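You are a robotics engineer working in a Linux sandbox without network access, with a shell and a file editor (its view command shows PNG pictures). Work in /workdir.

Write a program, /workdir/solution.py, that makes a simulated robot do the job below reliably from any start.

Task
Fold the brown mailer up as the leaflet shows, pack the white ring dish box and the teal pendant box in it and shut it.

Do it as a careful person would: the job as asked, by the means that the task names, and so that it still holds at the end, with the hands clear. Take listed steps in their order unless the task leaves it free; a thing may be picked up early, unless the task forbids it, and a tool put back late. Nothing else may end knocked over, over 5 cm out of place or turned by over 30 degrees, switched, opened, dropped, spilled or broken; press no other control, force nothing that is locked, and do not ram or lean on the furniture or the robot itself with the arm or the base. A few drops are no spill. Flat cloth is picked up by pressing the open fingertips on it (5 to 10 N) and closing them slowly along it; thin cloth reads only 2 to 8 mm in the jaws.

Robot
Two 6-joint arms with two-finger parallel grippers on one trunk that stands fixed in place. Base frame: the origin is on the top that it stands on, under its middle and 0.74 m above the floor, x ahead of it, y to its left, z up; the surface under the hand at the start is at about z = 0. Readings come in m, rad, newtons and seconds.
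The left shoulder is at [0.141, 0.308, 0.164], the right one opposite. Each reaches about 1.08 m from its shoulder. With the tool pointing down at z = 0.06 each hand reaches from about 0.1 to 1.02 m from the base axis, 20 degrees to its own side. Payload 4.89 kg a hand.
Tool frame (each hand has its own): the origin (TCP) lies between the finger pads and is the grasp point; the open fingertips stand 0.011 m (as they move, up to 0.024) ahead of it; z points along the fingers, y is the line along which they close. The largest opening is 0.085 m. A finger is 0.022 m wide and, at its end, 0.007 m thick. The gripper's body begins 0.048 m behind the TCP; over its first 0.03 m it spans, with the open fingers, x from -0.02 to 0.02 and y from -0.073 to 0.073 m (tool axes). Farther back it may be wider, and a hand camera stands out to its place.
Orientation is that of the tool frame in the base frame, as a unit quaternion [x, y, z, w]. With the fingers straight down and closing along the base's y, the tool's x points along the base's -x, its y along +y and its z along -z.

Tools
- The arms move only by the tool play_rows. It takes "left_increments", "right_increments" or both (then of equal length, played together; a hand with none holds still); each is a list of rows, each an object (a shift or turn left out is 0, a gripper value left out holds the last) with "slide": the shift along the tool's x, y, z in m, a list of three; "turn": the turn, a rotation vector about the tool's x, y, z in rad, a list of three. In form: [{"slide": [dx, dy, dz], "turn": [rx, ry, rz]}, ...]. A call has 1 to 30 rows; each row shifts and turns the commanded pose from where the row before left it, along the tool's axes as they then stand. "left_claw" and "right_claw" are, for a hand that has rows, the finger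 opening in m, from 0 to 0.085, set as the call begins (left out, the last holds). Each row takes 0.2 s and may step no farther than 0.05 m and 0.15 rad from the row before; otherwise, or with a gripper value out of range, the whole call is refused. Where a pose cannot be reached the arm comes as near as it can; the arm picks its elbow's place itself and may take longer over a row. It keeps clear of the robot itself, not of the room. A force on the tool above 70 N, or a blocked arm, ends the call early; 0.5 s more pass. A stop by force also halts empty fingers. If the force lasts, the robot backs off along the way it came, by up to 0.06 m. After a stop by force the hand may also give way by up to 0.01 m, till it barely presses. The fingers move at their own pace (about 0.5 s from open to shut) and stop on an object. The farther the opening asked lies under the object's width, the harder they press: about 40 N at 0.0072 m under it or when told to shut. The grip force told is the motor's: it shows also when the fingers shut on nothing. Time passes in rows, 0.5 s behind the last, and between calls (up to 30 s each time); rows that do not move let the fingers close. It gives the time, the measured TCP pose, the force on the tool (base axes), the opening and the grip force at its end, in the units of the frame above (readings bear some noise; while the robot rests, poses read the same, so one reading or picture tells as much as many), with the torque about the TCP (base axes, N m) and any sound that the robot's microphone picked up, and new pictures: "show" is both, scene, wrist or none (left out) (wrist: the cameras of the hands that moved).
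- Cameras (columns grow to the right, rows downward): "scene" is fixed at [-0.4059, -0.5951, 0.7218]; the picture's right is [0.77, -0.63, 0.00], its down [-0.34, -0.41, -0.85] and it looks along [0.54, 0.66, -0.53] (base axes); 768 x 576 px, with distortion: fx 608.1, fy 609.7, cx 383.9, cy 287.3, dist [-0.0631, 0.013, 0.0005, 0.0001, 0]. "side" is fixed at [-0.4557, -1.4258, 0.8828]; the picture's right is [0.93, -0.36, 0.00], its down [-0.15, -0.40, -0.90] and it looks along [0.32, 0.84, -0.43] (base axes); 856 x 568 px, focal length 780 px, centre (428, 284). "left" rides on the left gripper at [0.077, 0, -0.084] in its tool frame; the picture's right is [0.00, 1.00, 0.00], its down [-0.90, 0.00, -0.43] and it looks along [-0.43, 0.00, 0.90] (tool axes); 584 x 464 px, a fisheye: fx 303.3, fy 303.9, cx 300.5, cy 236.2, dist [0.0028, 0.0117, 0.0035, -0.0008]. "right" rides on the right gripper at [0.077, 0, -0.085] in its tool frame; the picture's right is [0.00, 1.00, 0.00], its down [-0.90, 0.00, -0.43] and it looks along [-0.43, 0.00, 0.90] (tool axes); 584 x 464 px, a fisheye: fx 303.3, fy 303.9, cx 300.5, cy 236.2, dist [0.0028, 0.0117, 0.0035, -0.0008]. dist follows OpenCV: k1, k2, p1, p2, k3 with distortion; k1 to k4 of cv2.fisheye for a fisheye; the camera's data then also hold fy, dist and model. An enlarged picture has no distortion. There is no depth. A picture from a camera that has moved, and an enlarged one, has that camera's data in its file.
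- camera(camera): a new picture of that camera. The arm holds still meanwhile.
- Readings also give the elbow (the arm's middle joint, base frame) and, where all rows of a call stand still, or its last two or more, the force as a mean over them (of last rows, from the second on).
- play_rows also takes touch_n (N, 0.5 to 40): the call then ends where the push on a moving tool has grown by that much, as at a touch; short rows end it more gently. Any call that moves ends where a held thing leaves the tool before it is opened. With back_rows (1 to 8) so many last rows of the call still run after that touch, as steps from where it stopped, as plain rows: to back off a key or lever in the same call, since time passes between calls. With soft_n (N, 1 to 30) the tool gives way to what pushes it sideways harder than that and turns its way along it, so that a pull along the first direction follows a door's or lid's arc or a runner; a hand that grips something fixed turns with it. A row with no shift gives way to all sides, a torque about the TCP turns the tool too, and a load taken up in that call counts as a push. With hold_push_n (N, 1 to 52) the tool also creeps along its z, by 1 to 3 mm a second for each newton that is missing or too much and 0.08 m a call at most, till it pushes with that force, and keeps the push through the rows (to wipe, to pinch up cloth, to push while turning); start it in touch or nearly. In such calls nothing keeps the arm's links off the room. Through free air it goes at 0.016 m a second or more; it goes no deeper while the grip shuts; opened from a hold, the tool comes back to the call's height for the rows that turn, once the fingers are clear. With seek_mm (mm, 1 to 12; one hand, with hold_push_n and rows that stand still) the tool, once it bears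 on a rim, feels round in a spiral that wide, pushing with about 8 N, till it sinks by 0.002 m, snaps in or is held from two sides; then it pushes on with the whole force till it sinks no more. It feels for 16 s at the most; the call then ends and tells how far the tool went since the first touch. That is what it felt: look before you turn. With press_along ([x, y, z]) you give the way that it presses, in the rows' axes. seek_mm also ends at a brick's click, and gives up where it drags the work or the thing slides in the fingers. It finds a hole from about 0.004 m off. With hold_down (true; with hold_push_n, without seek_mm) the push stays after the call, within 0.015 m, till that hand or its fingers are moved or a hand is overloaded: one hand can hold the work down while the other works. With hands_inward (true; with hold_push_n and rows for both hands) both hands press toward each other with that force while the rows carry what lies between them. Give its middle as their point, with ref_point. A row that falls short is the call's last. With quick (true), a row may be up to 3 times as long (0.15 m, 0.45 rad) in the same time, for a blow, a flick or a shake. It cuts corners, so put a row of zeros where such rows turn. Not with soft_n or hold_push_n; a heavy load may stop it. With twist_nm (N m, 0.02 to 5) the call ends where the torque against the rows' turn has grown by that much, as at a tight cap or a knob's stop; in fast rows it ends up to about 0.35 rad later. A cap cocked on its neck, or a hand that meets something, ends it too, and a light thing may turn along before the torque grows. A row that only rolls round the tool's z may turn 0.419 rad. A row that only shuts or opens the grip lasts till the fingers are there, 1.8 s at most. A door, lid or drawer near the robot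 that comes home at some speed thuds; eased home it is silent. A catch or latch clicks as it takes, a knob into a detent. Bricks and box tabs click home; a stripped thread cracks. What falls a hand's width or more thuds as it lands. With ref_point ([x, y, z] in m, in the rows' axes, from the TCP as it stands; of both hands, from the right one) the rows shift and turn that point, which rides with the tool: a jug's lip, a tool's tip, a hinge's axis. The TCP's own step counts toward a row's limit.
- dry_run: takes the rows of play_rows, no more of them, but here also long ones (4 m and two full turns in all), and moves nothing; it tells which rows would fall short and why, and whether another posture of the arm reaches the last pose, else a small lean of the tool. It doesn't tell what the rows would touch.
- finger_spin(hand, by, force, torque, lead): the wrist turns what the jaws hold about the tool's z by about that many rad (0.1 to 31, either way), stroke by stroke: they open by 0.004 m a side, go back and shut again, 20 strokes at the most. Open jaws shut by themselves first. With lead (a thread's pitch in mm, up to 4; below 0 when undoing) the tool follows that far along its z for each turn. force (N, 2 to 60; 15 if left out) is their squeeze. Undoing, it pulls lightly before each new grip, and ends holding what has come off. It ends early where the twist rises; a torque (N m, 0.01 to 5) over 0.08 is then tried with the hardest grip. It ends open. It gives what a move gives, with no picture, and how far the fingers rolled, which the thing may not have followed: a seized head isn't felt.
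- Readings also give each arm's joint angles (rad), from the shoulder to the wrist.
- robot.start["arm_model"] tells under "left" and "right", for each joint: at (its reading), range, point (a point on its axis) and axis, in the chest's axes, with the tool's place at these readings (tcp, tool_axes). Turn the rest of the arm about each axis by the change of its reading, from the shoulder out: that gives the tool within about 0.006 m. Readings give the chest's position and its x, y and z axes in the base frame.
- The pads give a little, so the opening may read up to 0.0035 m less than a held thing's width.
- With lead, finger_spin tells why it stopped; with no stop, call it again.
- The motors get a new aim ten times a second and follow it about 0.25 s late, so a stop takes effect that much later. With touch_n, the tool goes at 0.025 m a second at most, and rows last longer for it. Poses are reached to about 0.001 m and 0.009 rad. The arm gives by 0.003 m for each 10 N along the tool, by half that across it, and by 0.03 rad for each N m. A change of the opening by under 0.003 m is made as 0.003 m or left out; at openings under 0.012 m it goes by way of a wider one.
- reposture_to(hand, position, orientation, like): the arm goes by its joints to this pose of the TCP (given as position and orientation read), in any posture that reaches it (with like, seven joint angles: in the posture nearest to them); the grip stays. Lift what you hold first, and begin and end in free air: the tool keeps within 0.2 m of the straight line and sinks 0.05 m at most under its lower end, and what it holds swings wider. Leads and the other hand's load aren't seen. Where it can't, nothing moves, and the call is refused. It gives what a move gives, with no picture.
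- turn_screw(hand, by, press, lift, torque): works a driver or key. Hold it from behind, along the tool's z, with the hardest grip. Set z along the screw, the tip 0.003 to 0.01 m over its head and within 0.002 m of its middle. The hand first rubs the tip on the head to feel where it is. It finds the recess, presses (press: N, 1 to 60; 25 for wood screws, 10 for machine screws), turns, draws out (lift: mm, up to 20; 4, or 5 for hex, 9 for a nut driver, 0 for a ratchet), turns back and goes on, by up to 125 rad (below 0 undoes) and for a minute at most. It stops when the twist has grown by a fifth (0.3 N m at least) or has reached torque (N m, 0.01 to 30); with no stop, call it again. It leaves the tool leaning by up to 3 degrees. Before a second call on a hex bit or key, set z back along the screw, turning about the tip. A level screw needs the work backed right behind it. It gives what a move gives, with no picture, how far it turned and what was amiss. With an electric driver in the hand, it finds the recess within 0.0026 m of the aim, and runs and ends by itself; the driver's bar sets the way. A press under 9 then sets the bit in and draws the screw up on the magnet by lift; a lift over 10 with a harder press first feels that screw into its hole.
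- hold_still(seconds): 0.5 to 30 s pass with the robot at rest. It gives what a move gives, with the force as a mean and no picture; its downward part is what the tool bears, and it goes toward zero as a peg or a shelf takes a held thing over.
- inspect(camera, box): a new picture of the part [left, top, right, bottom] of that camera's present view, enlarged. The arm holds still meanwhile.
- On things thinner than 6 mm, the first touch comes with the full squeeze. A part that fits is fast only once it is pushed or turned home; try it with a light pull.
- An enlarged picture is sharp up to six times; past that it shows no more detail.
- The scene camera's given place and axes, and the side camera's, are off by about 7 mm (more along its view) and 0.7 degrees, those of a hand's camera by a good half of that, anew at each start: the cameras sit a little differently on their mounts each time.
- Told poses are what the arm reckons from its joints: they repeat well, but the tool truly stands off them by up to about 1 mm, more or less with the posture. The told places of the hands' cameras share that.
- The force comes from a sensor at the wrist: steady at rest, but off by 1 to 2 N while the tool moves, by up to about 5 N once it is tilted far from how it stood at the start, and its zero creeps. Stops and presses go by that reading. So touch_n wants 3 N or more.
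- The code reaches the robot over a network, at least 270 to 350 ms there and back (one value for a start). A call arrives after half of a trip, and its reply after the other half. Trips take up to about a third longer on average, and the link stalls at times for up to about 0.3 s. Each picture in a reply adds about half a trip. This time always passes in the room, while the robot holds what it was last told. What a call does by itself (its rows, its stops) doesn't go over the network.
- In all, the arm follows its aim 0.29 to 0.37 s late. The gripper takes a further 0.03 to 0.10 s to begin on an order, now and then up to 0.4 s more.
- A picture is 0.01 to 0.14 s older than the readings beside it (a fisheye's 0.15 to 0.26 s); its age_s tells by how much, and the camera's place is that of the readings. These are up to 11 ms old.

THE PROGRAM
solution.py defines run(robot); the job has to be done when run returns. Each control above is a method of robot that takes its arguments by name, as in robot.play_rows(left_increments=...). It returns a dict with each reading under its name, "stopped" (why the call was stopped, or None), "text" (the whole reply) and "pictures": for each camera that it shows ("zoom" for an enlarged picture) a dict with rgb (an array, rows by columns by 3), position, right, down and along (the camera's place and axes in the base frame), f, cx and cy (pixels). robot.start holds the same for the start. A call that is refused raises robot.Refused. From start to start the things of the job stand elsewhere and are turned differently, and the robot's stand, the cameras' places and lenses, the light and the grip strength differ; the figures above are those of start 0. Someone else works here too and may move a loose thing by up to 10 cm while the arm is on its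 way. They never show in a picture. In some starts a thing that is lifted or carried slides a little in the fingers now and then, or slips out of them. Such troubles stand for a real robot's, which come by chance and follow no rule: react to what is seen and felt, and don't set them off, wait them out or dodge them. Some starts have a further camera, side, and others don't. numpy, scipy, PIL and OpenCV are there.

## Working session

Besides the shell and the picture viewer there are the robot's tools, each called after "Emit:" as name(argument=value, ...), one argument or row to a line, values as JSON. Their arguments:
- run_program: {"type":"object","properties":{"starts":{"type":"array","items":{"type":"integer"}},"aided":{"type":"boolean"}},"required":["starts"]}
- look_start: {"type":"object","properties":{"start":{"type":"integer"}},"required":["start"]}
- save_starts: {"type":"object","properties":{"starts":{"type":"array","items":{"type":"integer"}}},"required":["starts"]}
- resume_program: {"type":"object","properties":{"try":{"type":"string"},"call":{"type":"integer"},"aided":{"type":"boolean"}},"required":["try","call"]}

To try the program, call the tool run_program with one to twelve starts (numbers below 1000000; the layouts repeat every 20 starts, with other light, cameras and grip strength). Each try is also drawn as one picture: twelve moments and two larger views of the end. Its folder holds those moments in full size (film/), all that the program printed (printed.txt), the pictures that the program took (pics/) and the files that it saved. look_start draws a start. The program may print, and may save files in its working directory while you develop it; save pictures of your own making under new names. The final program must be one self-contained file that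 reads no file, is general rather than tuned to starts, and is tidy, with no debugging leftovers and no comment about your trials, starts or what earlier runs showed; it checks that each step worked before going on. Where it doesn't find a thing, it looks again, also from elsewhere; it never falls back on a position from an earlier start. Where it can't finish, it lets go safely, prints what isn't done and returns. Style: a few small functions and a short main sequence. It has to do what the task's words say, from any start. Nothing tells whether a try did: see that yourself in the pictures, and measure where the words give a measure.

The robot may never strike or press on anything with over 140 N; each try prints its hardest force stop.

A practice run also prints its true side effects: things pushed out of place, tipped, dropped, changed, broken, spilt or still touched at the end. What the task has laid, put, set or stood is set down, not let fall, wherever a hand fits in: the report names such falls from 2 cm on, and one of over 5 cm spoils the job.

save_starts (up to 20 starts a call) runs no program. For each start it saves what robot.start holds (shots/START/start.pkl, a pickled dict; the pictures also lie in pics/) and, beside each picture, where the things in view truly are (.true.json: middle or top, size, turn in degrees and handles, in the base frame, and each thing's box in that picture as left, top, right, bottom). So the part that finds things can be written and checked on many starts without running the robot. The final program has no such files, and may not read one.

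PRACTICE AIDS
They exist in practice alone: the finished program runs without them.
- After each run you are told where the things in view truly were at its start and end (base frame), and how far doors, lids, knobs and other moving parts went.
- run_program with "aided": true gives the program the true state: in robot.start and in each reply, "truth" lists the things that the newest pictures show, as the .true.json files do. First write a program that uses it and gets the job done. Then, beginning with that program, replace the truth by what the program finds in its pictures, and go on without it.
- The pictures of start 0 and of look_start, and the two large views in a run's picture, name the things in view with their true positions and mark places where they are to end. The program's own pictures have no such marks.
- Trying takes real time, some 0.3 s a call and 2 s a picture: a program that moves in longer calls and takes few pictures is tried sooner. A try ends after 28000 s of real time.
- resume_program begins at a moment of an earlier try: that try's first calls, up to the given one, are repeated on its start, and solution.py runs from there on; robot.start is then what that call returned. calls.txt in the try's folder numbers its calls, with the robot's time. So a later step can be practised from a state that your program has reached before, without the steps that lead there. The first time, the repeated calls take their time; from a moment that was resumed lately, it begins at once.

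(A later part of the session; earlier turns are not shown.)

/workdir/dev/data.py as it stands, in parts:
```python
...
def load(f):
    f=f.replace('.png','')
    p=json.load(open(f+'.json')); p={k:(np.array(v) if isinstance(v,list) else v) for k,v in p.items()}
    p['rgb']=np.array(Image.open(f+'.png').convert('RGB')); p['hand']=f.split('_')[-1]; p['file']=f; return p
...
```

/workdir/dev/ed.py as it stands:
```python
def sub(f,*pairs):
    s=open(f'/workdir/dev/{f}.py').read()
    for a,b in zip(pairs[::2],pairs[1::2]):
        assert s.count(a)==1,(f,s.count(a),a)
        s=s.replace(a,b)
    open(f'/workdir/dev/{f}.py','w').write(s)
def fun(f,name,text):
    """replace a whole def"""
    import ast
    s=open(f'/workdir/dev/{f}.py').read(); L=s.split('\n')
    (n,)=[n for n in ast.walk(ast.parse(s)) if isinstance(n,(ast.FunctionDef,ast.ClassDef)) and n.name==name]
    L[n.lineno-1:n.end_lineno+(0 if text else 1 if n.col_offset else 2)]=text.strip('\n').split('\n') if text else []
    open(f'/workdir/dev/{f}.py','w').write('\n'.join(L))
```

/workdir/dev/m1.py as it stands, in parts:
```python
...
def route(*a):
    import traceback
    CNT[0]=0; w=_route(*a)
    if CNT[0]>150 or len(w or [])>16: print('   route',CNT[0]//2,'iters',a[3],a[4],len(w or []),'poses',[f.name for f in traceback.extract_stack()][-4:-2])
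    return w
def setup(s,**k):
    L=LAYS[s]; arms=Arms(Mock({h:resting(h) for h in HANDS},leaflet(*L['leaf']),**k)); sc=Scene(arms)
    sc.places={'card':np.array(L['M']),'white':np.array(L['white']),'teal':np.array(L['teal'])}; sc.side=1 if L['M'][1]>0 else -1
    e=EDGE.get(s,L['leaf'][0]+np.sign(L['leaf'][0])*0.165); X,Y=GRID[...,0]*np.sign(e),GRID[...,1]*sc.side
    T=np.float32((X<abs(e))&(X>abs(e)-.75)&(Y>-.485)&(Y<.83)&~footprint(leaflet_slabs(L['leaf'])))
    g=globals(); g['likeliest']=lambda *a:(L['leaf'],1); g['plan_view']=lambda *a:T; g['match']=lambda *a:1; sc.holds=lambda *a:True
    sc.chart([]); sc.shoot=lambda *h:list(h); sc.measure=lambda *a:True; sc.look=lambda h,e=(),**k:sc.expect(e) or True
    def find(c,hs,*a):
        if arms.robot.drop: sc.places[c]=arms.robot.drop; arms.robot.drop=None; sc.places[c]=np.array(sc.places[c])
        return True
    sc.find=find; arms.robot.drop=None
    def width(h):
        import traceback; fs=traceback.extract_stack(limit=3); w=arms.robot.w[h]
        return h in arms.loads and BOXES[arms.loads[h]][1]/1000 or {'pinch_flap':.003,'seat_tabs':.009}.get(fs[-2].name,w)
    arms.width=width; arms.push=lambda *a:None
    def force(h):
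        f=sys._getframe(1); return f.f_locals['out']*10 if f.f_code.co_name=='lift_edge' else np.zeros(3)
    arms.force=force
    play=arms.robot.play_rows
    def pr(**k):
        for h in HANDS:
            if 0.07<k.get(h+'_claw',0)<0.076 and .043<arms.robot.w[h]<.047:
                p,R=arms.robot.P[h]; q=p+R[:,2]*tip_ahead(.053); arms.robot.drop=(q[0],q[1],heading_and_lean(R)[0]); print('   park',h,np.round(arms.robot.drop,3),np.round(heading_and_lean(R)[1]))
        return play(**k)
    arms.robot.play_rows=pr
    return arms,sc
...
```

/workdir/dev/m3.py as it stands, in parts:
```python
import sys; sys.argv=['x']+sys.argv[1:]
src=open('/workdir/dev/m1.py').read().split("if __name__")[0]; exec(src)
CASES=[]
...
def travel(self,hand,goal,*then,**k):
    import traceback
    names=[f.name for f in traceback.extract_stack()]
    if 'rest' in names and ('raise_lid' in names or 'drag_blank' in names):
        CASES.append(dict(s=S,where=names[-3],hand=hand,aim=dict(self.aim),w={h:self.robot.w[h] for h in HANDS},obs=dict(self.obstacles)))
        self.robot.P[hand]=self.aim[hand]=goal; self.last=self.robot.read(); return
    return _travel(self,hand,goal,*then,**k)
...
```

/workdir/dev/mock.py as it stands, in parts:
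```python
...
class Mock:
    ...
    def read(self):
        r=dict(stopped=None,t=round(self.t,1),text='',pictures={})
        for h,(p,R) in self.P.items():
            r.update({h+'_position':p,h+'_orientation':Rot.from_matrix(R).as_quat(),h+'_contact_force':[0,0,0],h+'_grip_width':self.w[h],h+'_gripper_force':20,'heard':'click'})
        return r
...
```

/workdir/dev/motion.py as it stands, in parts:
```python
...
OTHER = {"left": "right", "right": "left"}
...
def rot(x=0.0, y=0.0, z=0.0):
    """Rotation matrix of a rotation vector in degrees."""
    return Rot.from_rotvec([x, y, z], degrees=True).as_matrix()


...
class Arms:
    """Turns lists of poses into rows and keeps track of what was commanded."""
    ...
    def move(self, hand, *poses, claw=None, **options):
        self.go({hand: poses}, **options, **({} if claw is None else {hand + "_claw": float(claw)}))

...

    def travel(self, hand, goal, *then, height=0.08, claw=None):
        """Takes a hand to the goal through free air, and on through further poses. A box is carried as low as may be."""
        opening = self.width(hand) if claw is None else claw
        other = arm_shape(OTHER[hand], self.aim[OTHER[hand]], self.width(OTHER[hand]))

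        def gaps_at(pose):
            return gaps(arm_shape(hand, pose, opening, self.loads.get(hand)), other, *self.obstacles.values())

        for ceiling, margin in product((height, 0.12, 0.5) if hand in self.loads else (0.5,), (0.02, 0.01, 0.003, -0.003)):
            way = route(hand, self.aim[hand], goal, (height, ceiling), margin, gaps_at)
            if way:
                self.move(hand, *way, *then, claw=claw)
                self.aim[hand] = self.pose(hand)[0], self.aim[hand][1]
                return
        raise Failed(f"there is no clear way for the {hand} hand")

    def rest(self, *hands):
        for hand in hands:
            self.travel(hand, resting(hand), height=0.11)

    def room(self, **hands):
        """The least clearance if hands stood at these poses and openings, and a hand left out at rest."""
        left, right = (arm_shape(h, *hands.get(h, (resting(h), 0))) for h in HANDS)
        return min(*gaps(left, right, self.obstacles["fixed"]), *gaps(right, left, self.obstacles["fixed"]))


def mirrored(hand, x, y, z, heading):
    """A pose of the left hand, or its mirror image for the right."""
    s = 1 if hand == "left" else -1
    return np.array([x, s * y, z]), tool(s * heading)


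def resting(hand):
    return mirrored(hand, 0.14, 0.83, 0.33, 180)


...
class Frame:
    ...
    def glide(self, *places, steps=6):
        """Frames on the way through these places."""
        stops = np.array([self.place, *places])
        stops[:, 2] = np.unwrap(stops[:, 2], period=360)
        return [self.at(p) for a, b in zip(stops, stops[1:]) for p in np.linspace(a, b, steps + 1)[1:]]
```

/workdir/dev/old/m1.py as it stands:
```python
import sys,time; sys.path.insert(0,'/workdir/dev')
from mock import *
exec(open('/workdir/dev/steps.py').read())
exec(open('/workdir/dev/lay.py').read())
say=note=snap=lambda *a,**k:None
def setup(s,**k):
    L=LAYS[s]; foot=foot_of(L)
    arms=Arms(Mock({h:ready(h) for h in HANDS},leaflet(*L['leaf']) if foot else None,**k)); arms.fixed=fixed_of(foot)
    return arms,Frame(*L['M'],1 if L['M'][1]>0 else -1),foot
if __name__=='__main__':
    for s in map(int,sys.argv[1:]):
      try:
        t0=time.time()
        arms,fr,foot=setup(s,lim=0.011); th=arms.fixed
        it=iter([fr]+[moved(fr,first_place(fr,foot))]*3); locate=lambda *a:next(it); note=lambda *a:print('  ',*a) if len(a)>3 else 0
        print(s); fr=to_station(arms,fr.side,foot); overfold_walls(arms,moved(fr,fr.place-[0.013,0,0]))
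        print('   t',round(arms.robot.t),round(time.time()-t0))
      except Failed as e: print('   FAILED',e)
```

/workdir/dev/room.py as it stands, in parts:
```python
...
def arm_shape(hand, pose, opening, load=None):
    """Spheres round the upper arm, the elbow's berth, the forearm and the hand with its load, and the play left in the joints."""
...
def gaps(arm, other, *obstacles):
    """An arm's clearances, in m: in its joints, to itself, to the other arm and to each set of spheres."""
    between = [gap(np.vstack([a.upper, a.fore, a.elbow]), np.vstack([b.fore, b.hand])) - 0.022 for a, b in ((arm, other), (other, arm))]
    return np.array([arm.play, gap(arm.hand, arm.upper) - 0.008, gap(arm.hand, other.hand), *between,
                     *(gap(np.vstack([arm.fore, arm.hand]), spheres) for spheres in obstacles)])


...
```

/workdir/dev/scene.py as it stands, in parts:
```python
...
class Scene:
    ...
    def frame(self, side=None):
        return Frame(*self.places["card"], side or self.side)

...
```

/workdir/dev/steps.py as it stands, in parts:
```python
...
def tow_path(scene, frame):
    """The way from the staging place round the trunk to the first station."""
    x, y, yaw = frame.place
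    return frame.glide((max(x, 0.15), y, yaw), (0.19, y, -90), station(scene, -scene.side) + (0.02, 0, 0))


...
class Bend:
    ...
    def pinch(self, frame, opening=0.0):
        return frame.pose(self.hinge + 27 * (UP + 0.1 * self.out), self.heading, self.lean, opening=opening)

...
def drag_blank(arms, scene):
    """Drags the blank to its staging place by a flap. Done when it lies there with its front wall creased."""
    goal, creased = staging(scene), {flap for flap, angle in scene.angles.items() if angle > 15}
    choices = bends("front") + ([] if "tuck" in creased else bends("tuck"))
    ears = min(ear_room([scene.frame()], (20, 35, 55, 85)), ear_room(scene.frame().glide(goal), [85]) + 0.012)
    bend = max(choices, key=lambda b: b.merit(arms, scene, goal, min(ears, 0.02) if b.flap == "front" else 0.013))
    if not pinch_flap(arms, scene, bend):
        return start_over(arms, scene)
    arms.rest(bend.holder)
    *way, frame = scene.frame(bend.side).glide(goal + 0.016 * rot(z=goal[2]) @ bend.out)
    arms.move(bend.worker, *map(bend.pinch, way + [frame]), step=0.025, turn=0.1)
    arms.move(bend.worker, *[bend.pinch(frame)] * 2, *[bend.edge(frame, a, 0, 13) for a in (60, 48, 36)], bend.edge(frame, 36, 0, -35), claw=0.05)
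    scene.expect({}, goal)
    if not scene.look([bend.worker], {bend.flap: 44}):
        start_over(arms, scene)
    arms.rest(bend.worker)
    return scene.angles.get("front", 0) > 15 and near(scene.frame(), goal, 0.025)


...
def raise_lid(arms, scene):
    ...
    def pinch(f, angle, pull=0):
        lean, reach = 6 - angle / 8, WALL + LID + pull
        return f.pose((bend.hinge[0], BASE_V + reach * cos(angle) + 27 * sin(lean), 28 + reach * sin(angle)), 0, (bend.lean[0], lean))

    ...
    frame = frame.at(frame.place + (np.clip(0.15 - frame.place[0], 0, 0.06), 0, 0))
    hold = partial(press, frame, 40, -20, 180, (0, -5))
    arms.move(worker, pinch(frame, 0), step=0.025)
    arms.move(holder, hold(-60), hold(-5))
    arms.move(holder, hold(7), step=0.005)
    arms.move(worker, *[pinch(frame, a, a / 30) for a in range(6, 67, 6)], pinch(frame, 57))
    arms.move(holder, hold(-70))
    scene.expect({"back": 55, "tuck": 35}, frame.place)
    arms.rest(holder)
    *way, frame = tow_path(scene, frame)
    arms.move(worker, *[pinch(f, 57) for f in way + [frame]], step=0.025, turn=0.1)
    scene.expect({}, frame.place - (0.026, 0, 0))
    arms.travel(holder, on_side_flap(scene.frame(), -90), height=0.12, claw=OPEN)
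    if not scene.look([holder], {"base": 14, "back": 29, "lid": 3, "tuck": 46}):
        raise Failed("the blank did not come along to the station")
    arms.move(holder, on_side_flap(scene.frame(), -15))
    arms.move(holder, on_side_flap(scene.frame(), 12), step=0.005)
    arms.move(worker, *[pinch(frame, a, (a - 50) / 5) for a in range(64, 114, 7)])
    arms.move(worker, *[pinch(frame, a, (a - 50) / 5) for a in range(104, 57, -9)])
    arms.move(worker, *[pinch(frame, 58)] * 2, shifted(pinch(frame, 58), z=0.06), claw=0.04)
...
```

```bash
cd /workdir/dev && python - <<'EOF'
from ed import *
sub('motion','''    def travel(self, hand, goal, *then, height=0.08, claw=None):
        """Takes a hand to the goal through free air, and on through further poses. A box is carried as low as may be."""''',
'''    def travel(self, hand, goal, *then, height=0.08, claw=None, instead=()):
        """Takes a hand to the goal through free air, and on through further poses. A box is carried as low as may be."""''',
'''        for ceiling, margin in product((height, 0.12, 0.5) if hand in self.loads else (0.5,), (0.02, 0.01, 0.003, -0.003)):
            way = route(hand, self.aim[hand], goal, (height, ceiling), margin, gaps_at)''',
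'''        ceilings = (height, 0.12, 0.5) if hand in self.loads else (0.5,)
        for ceiling, margin, end in product(ceilings, (0.02, 0.01, 0.003, -0.003), (goal, *instead)):
            way = route(hand, self.aim[hand], end, (height, ceiling), margin, gaps_at)''',
'''    def room(self, **hands):''',
'''    def make_way(self, hand, poses):
        """Lets the other hand pass through these poses: goes to rest or, where the way there is tight, to a nook by the trunk."""
        nook = mirrored(hand, 0, 0.18, 0.14, 60)
        roomy = all(self.room(**{hand: (nook, 0), OTHER[hand]: (pose, 0.05)}) > 0.01 for pose in poses)
        self.travel(hand, resting(hand), height=0.11, instead=[nook] * roomy)
        self.move(OTHER[hand], *poses, step=0.025, turn=0.1)

    def room(self, **hands):''')
sub('steps','''    arms.rest(bend.holder)
    *way, frame = scene.frame(bend.side).glide(goal + 0.016 * rot(z=goal[2]) @ bend.out)
    arms.move(bend.worker, *map(bend.pinch, way + [frame]), step=0.025, turn=0.1)
''','''    *way, frame = scene.frame(bend.side).glide(goal + 0.016 * rot(z=goal[2]) @ bend.out)
    arms.drag(bend.worker, [bend.pinch(f) for f in way + [frame]])
''','''    arms.rest(bend.worker)
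    return scene''','''    arms.rest(bend.worker, bend.holder)
    return scene''','''    arms.rest(holder)
    *way, frame = tow_path(scene, frame)
    arms.move(worker, *[pinch(f, 57) for f in way + [frame]], step=0.025, turn=0.1)
''','''    *way, frame = tow_path(scene, frame)
    arms.drag(worker, [pinch(f, 57) for f in way + [frame]])
''')
fun('motion','make_way','''
    def drag(self, hand, poses):
        """Drags card through these poses. The other hand makes way first: to its rest or, if that is tight, to a nook by the trunk."""
        nook = mirrored(OTHER[hand], 0, 0.18, 0.14, 60)
        roomy = all(self.room(**{hand: (pose, 0.05), OTHER[hand]: (nook, 0)}) > 0.01 for pose in poses)
        self.travel(OTHER[hand], resting(OTHER[hand]), height=0.11, instead=[nook] * roomy)
        self.move(hand, *poses, step=0.025, turn=0.1)
''')
EOF
cat >> m1.py <<'EOF'
EOF
python - <<'EOF'
s=open('/workdir/dev/m1.py').read()
s=s.replace("def setup(s,**k):","""_drag=Arms.drag
def drag(self,hand,poses):
    nook=mirrored(OTHER[hand],0,0.18,0.14,60); r=min(self.room(**{hand:(p,0.05),OTHER[hand]:(nook,0)}) for p in poses)
    _drag(self,hand,poses); print('   drag: nook room',round(1000*r),OTHER[hand],'went to',self.aim[OTHER[hand]][0])
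Arms.drag=drag
def setup(s,**k):""")
open('/workdir/dev/m1.py','w').write(s)
EOF
export OMP_NUM_THREADS=1; (python m1.py -3 0 1 2 3 4 5 6 7 8 9 > ../tmp/ma.txt & python m1.py -3 10 11 12 13 14 15 16 17 18 19 > ../tmp/mb.txt; wait) 2>&1; cat ../tmp/ma.txt ../tmp/mb.txt | grep -v park
```

```text
0
   drag: nook room 57 right went to [ 0.14 -0.83  0.33]
   FAILED there is no clear way for the left hand ['bring_blank:303', 'attempt:5', '<genexpr>:5', 'raise_lid:285', 'drag:18', 'drag:161', 'travel:151']
   t 144 calls 56 cpu 23
1
   drag: nook room 57 left went to [0.14 0.83 0.33]
   drag: nook room 40 right went to [ 0.14 -0.83  0.33]
   drag: nook room 33 left went to [0.14 0.83 0.33]
   t 229 calls 83 cpu 31
2
   drag: nook room 37 right went to [ 0.14 -0.83  0.33]
   drag: nook room 57 left went to [0.14 0.83 0.33]
   t 173 calls 60 cpu 29
3
   drag: nook room 36 right went to [ 0.14 -0.83  0.33]
   drag: nook room 57 left went to [0.14 0.83 0.33]
   t 182 calls 68 cpu 19
4
   drag: nook room 57 left went to [0.14 0.83 0.33]
   drag: nook room 37 right went to [ 0.14 -0.83  0.33]
   drag: nook room 57 left went to [0.14 0.83 0.33]
   t 231 calls 85 cpu 38
5
  t=59 drag_blank:247>pinch_flap:222 | l elbow 6 @4/4
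  t=61 pinch_flap:225>lift_edge:201 | l elbow 6 @1/7
  t=65 pinch_flap:225>lift_edge:205 | l elbow 6 @1/13
  t=66 pinch_flap:225>lift_edge:207 | l elbow 6 @1/3
  t=68 drag_blank:247>pinch_flap:228 | l elbow 6 @1/2
  t=70 drag_blank:247>pinch_flap:229 | l elbow 6 @1/9
  t=72 drag_blank:247>pinch_flap:230 | l elbow 6 @1/3
   drag: nook room 57 left went to [0.14 0.83 0.33]
   drag: nook room 37 right went to [ 0.14 -0.83  0.33]
   drag: nook room 57 left went to [0.14 0.83 0.33]
   t 225 calls 82 cpu 36
6
   drag: nook room 40 right went to [ 0.14 -0.83  0.33]
   drag: nook room 57 left went to [0.14 0.83 0.33]
   t 194 calls 71 cpu 24
7
   drag: nook room 57 right went to [-0.   -0.18  0.14]
   drag: nook room 57 right went to [ 0.14 -0.83  0.33]
   t 197 calls 70 cpu 23
8
   drag: nook room 57 left went to [0.14 0.83 0.33]
   drag: nook room 57 right went to [ 0.14 -0.83  0.33]
   t 186 calls 68 cpu 25
9
   drag: nook room 57 left went to [0.14 0.83 0.33]
   drag: nook room 37 right went to [ 0.14 -0.83  0.33]
   drag: nook room 57 left went to [0.14 0.83 0.33]
   t 222 calls 82 cpu 28
10
   drag: nook room 57 left went to [0.   0.18 0.14]
   drag: nook room 57 right went to [ 0.14 -0.83  0.33]
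   t 196 calls 69 cpu 31
11
   drag: nook room 37 right went to [ 0.14 -0.83  0.33]
   drag: nook room 57 left went to [0.14 0.83 0.33]
   t 194 calls 71 cpu 24
12
   drag: nook room 26 right went to [ 0.14 -0.83  0.33]
   drag: nook room 35 left went to [0.14 0.83 0.33]
   t 191 calls 70 cpu 31
13
   drag: nook room 52 left went to [0.14 0.83 0.33]
   drag: nook room 57 right went to [ 0.14 -0.83  0.33]
   t 204 calls 70 cpu 25
14
   drag: nook room 57 left went to [0.14 0.83 0.33]
   drag: nook room 39 right went to [ 0.14 -0.83  0.33]
   drag: nook room 57 left went to [0.14 0.83 0.33]
   t 250 calls 87 cpu 39
15
   drag: nook room 26 left went to [0.14 0.83 0.33]
   drag: nook room 44 right went to [ 0.14 -0.83  0.33]
   t 146 calls 51 cpu 21
16
   drag: nook room 57 left went to [0.   0.18 0.14]
   drag: nook room 37 right went to [ 0.14 -0.83  0.33]
   drag: nook room 57 left went to [0.14 0.83 0.33]
   t 234 calls 83 cpu 30
17
   drag: nook room 57 left went to [0.14 0.83 0.33]
   drag: nook room 57 right went to [ 0.14 -0.83  0.33]
   t 184 calls 68 cpu 22
18
   drag: nook room 57 right went to [ 0.14 -0.83  0.33]
   drag: nook room 37 right went to [ 0.14 -0.83  0.33]
   drag: nook room 57 left went to [0.14 0.83 0.33]
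   t 226 calls 83 cpu 30
19
   drag: nook room 57 left went to [0.14 0.83 0.33]
   drag: nook room 37 right went to [ 0.14 -0.83  0.33]
   drag: nook room 57 left went to [0.14 0.83 0.33]
   t 226 calls 81 cpu 39
```

```bash
cd /workdir/dev && cat > m5.py <<'EOF'
import sys,time; sys.path.insert(0,'.')
from mock import *
C=pickle.load(open('../tmp/casesa.pkl','rb'))+pickle.load(open('../tmp/casesb.pkl','rb'))
C=[c for c in C if np.linalg.norm(c['aim'][OTHER[c['hand']]][0]-resting(OTHER[c['hand']])[0])>0.01]
C=[c for c in C if (c['aim'][c['hand']][0][1]>0)==(c['hand']=='left') or c['s']==10]
res=[]
for x,y,z,hd in product((-0.06,-0.03,0,0.03),(0.13,0.15,0.17),(0.12,0.14),(30,60,90,120)):
    r=[]
    for c in C:
        h=c['hand']; o=OTHER[h]; a=arm_shape(h,mirrored(h,x,y,z,hd),0); b=arm_shape(o,c['aim'][o],0.05)
        r.append(gaps(a,b,c['obs']['fixed']).min())
    res.append((min(r),x,y,z,hd,C[int(np.argmin(r))]['s'],C[int(np.argmin(r))]['where']))
for r in sorted(res,reverse=True)[:25]: print(r)
EOF
OMP_NUM_THREADS=1 python m5.py
```

```text
(np.float64(0.082637689680709), -0.06, 0.17, 0.14, 30, 0, 'raise_lid')
(np.float64(0.07664682553681297), -0.06, 0.17, 0.14, 120, 13, 'raise_lid')
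(np.float64(0.07570660511172844), -0.03, 0.17, 0.14, 60, 0, 'raise_lid')
(np.float64(0.07570660511172844), -0.03, 0.17, 0.14, 30, 0, 'raise_lid')
(np.float64(0.07570660511172844), -0.03, 0.17, 0.12, 60, 0, 'raise_lid')
(np.float64(0.07570660511172844), -0.03, 0.17, 0.12, 30, 0, 'raise_lid')
(np.float64(0.07431066997301748), -0.06, 0.17, 0.12, 30, 13, 'raise_lid')
(np.float64(0.07255821289078317), -0.06, 0.17, 0.14, 60, 13, 'raise_lid')
(np.float64(0.07194026406851108), 0, 0.15, 0.12, 60, 0, 'raise_lid')
(np.float64(0.07109674581143113), 0, 0.15, 0.12, 120, 0, 'raise_lid')
(np.float64(0.07017855247441337), -0.03, 0.15, 0.12, 120, 0, 'raise_lid')
(np.float64(0.07017855247441337), -0.03, 0.15, 0.12, 60, 0, 'raise_lid')
(np.float64(0.0700981041678369), -0.03, 0.15, 0.14, 120, 0, 'raise_lid')
(np.float64(0.0700981041678369), -0.03, 0.15, 0.14, 60, 0, 'raise_lid')
(np.float64(0.06965028300578892), -0.06, 0.17, 0.14, 90, 13, 'raise_lid')
(np.float64(0.06953234170461114), -0.03, 0.17, 0.14, 120, 0, 'raise_lid')
(np.float64(0.06932791071932427), -0.03, 0.15, 0.12, 90, 0, 'raise_lid')
(np.float64(0.06924720135138122), -0.03, 0.15, 0.14, 90, 0, 'raise_lid')
(np.float64(0.06921688917584176), 0, 0.15, 0.14, 120, 0, 'raise_lid')
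(np.float64(0.06881537403170458), -0.03, 0.15, 0.14, 30, 0, 'raise_lid')
(np.float64(0.06839996993330337), -0.03, 0.15, 0.12, 30, 0, 'raise_lid')
(np.float64(0.0680976609903971), 0, 0.15, 0.14, 60, 0, 'raise_lid')
(np.float64(0.06756786859748203), 0, 0.15, 0.12, 90, 0, 'raise_lid')
(np.float64(0.06709920264364877), 0, 0.17, 0.14, 60, 0, 'raise_lid')
(np.float64(0.06709920264364877), 0, 0.17, 0.12, 60, 0, 'raise_lid')
```

```bash
cd /workdir/dev && python - <<'EOF'
from ed import *
fun('motion','drag','''
    def drag(self, hand, poses):
        """Drags card through these poses. The other hand makes way first: to its rest or, if that is tight, to a nook by the trunk."""
        idle, nook = OTHER[hand], mirrored(OTHER[hand], -0.02, 0.17, 0.14, 60)
        roomy = all(min(gaps(arm_shape(idle, nook, 0), arm_shape(hand, pose, 0.05), self.obstacles["fixed"])) > 0.01 for pose in poses)
        self.travel(idle, resting(idle), height=0.11, instead=[nook] * roomy)
        self.move(hand, *poses, step=0.025, turn=0.1)
''')
sub('motion','''"""Takes a hand to the goal through free air, and on through further poses. A box is carried as low as may be."""''','''"""Takes a hand through free air to the goal, or to one given instead, and on through further poses. A box is carried low."""''')
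EOF
sed -i 's/mirrored(OTHER\[hand\],0,0.18,0.14,60)/mirrored(OTHER[hand],-0.02,0.17,0.14,60)/' m1.py
export OMP_NUM_THREADS=1; (python m1.py 0 7 1 > ../tmp/ma.txt & python m1.py 10 16 13 > ../tmp/mb.txt; wait) 2>&1; cat ../tmp/ma.txt ../tmp/mb.txt | grep -v park; cd .. && ./mk && cd dev && python m2.py 5 | tail -3
```

```text
0
   drag: nook room 63 right went to [ 0.14 -0.83  0.33]
   drag: nook room -3 left went to [-0.02  0.17  0.14]
  t=248 <genexpr>:5>fold_ear:388 | l elbow 7 @9/18
  t=255 <genexpr>:5>fold_ear:390 | l elbow 5 @6/9
  t=260 fold_ear:387>travel:148 | l elbow 6 @8/8
  t=339 fold_ear:387>travel:148 | r leaf 7 pad@5/5
  t=355 fold_ear:387>travel:148 | r elbow 7 @8/8
   t 572 calls 198 cpu 67
7
   drag: nook room 72 right went to [-0.02 -0.17  0.14]
   drag: nook room 72 right went to [ 0.14 -0.83  0.33]
   t 597 calls 201 cpu 55
1
   drag: nook room 71 left went to [0.14 0.83 0.33]
   drag: nook room 40 right went to [ 0.14 -0.83  0.33]
   drag: nook room 33 left went to [0.14 0.83 0.33]
  t=228 fold_back_wall:344>travel:148 | r leaf 6 pad@9/9
   t 629 calls 214 cpu 62
10
   drag: nook room 66 left went to [-0.02  0.17  0.14]
   drag: nook room 72 right went to [ 0.14 -0.83  0.33]
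   t 596 calls 200 cpu 63
16
   drag: nook room 57 left went to [-0.02  0.17  0.14]
   drag: nook room 37 right went to [ 0.14 -0.83  0.33]
   drag: nook room 72 left went to [0.14 0.83 0.33]
   t 633 calls 214 cpu 61
13
   drag: nook room 52 left went to [0.14 0.83 0.33]
   drag: nook room 72 right went to [ 0.14 -0.83  0.33]
   t 607 calls 201 cpu 51
t 676 pics 57 cpu 92
```

```bash
cd /workdir && ls -d runs/04[6-9]* | tr '\n' ' '
```

```text
runs/046_start61 runs/046_start62 runs/046_start63 runs/046_start64 runs/046_start66 runs/046_start67 runs/046_start68 runs/046_start69 runs/046_start71 runs/046_start72 runs/046_start73 runs/046_start74 runs/047_start61 runs/047_start66 runs/047_start69 runs/047_start72 runs/047_start75 runs/047_start77 runs/048_start66 runs/049_start80 runs/049_start81 runs/049_start85 runs/049_start86 runs/049_start88 runs/049_start90 runs/049_start93 runs/049_start96 runs/049_start98 runs/049_start99 
```

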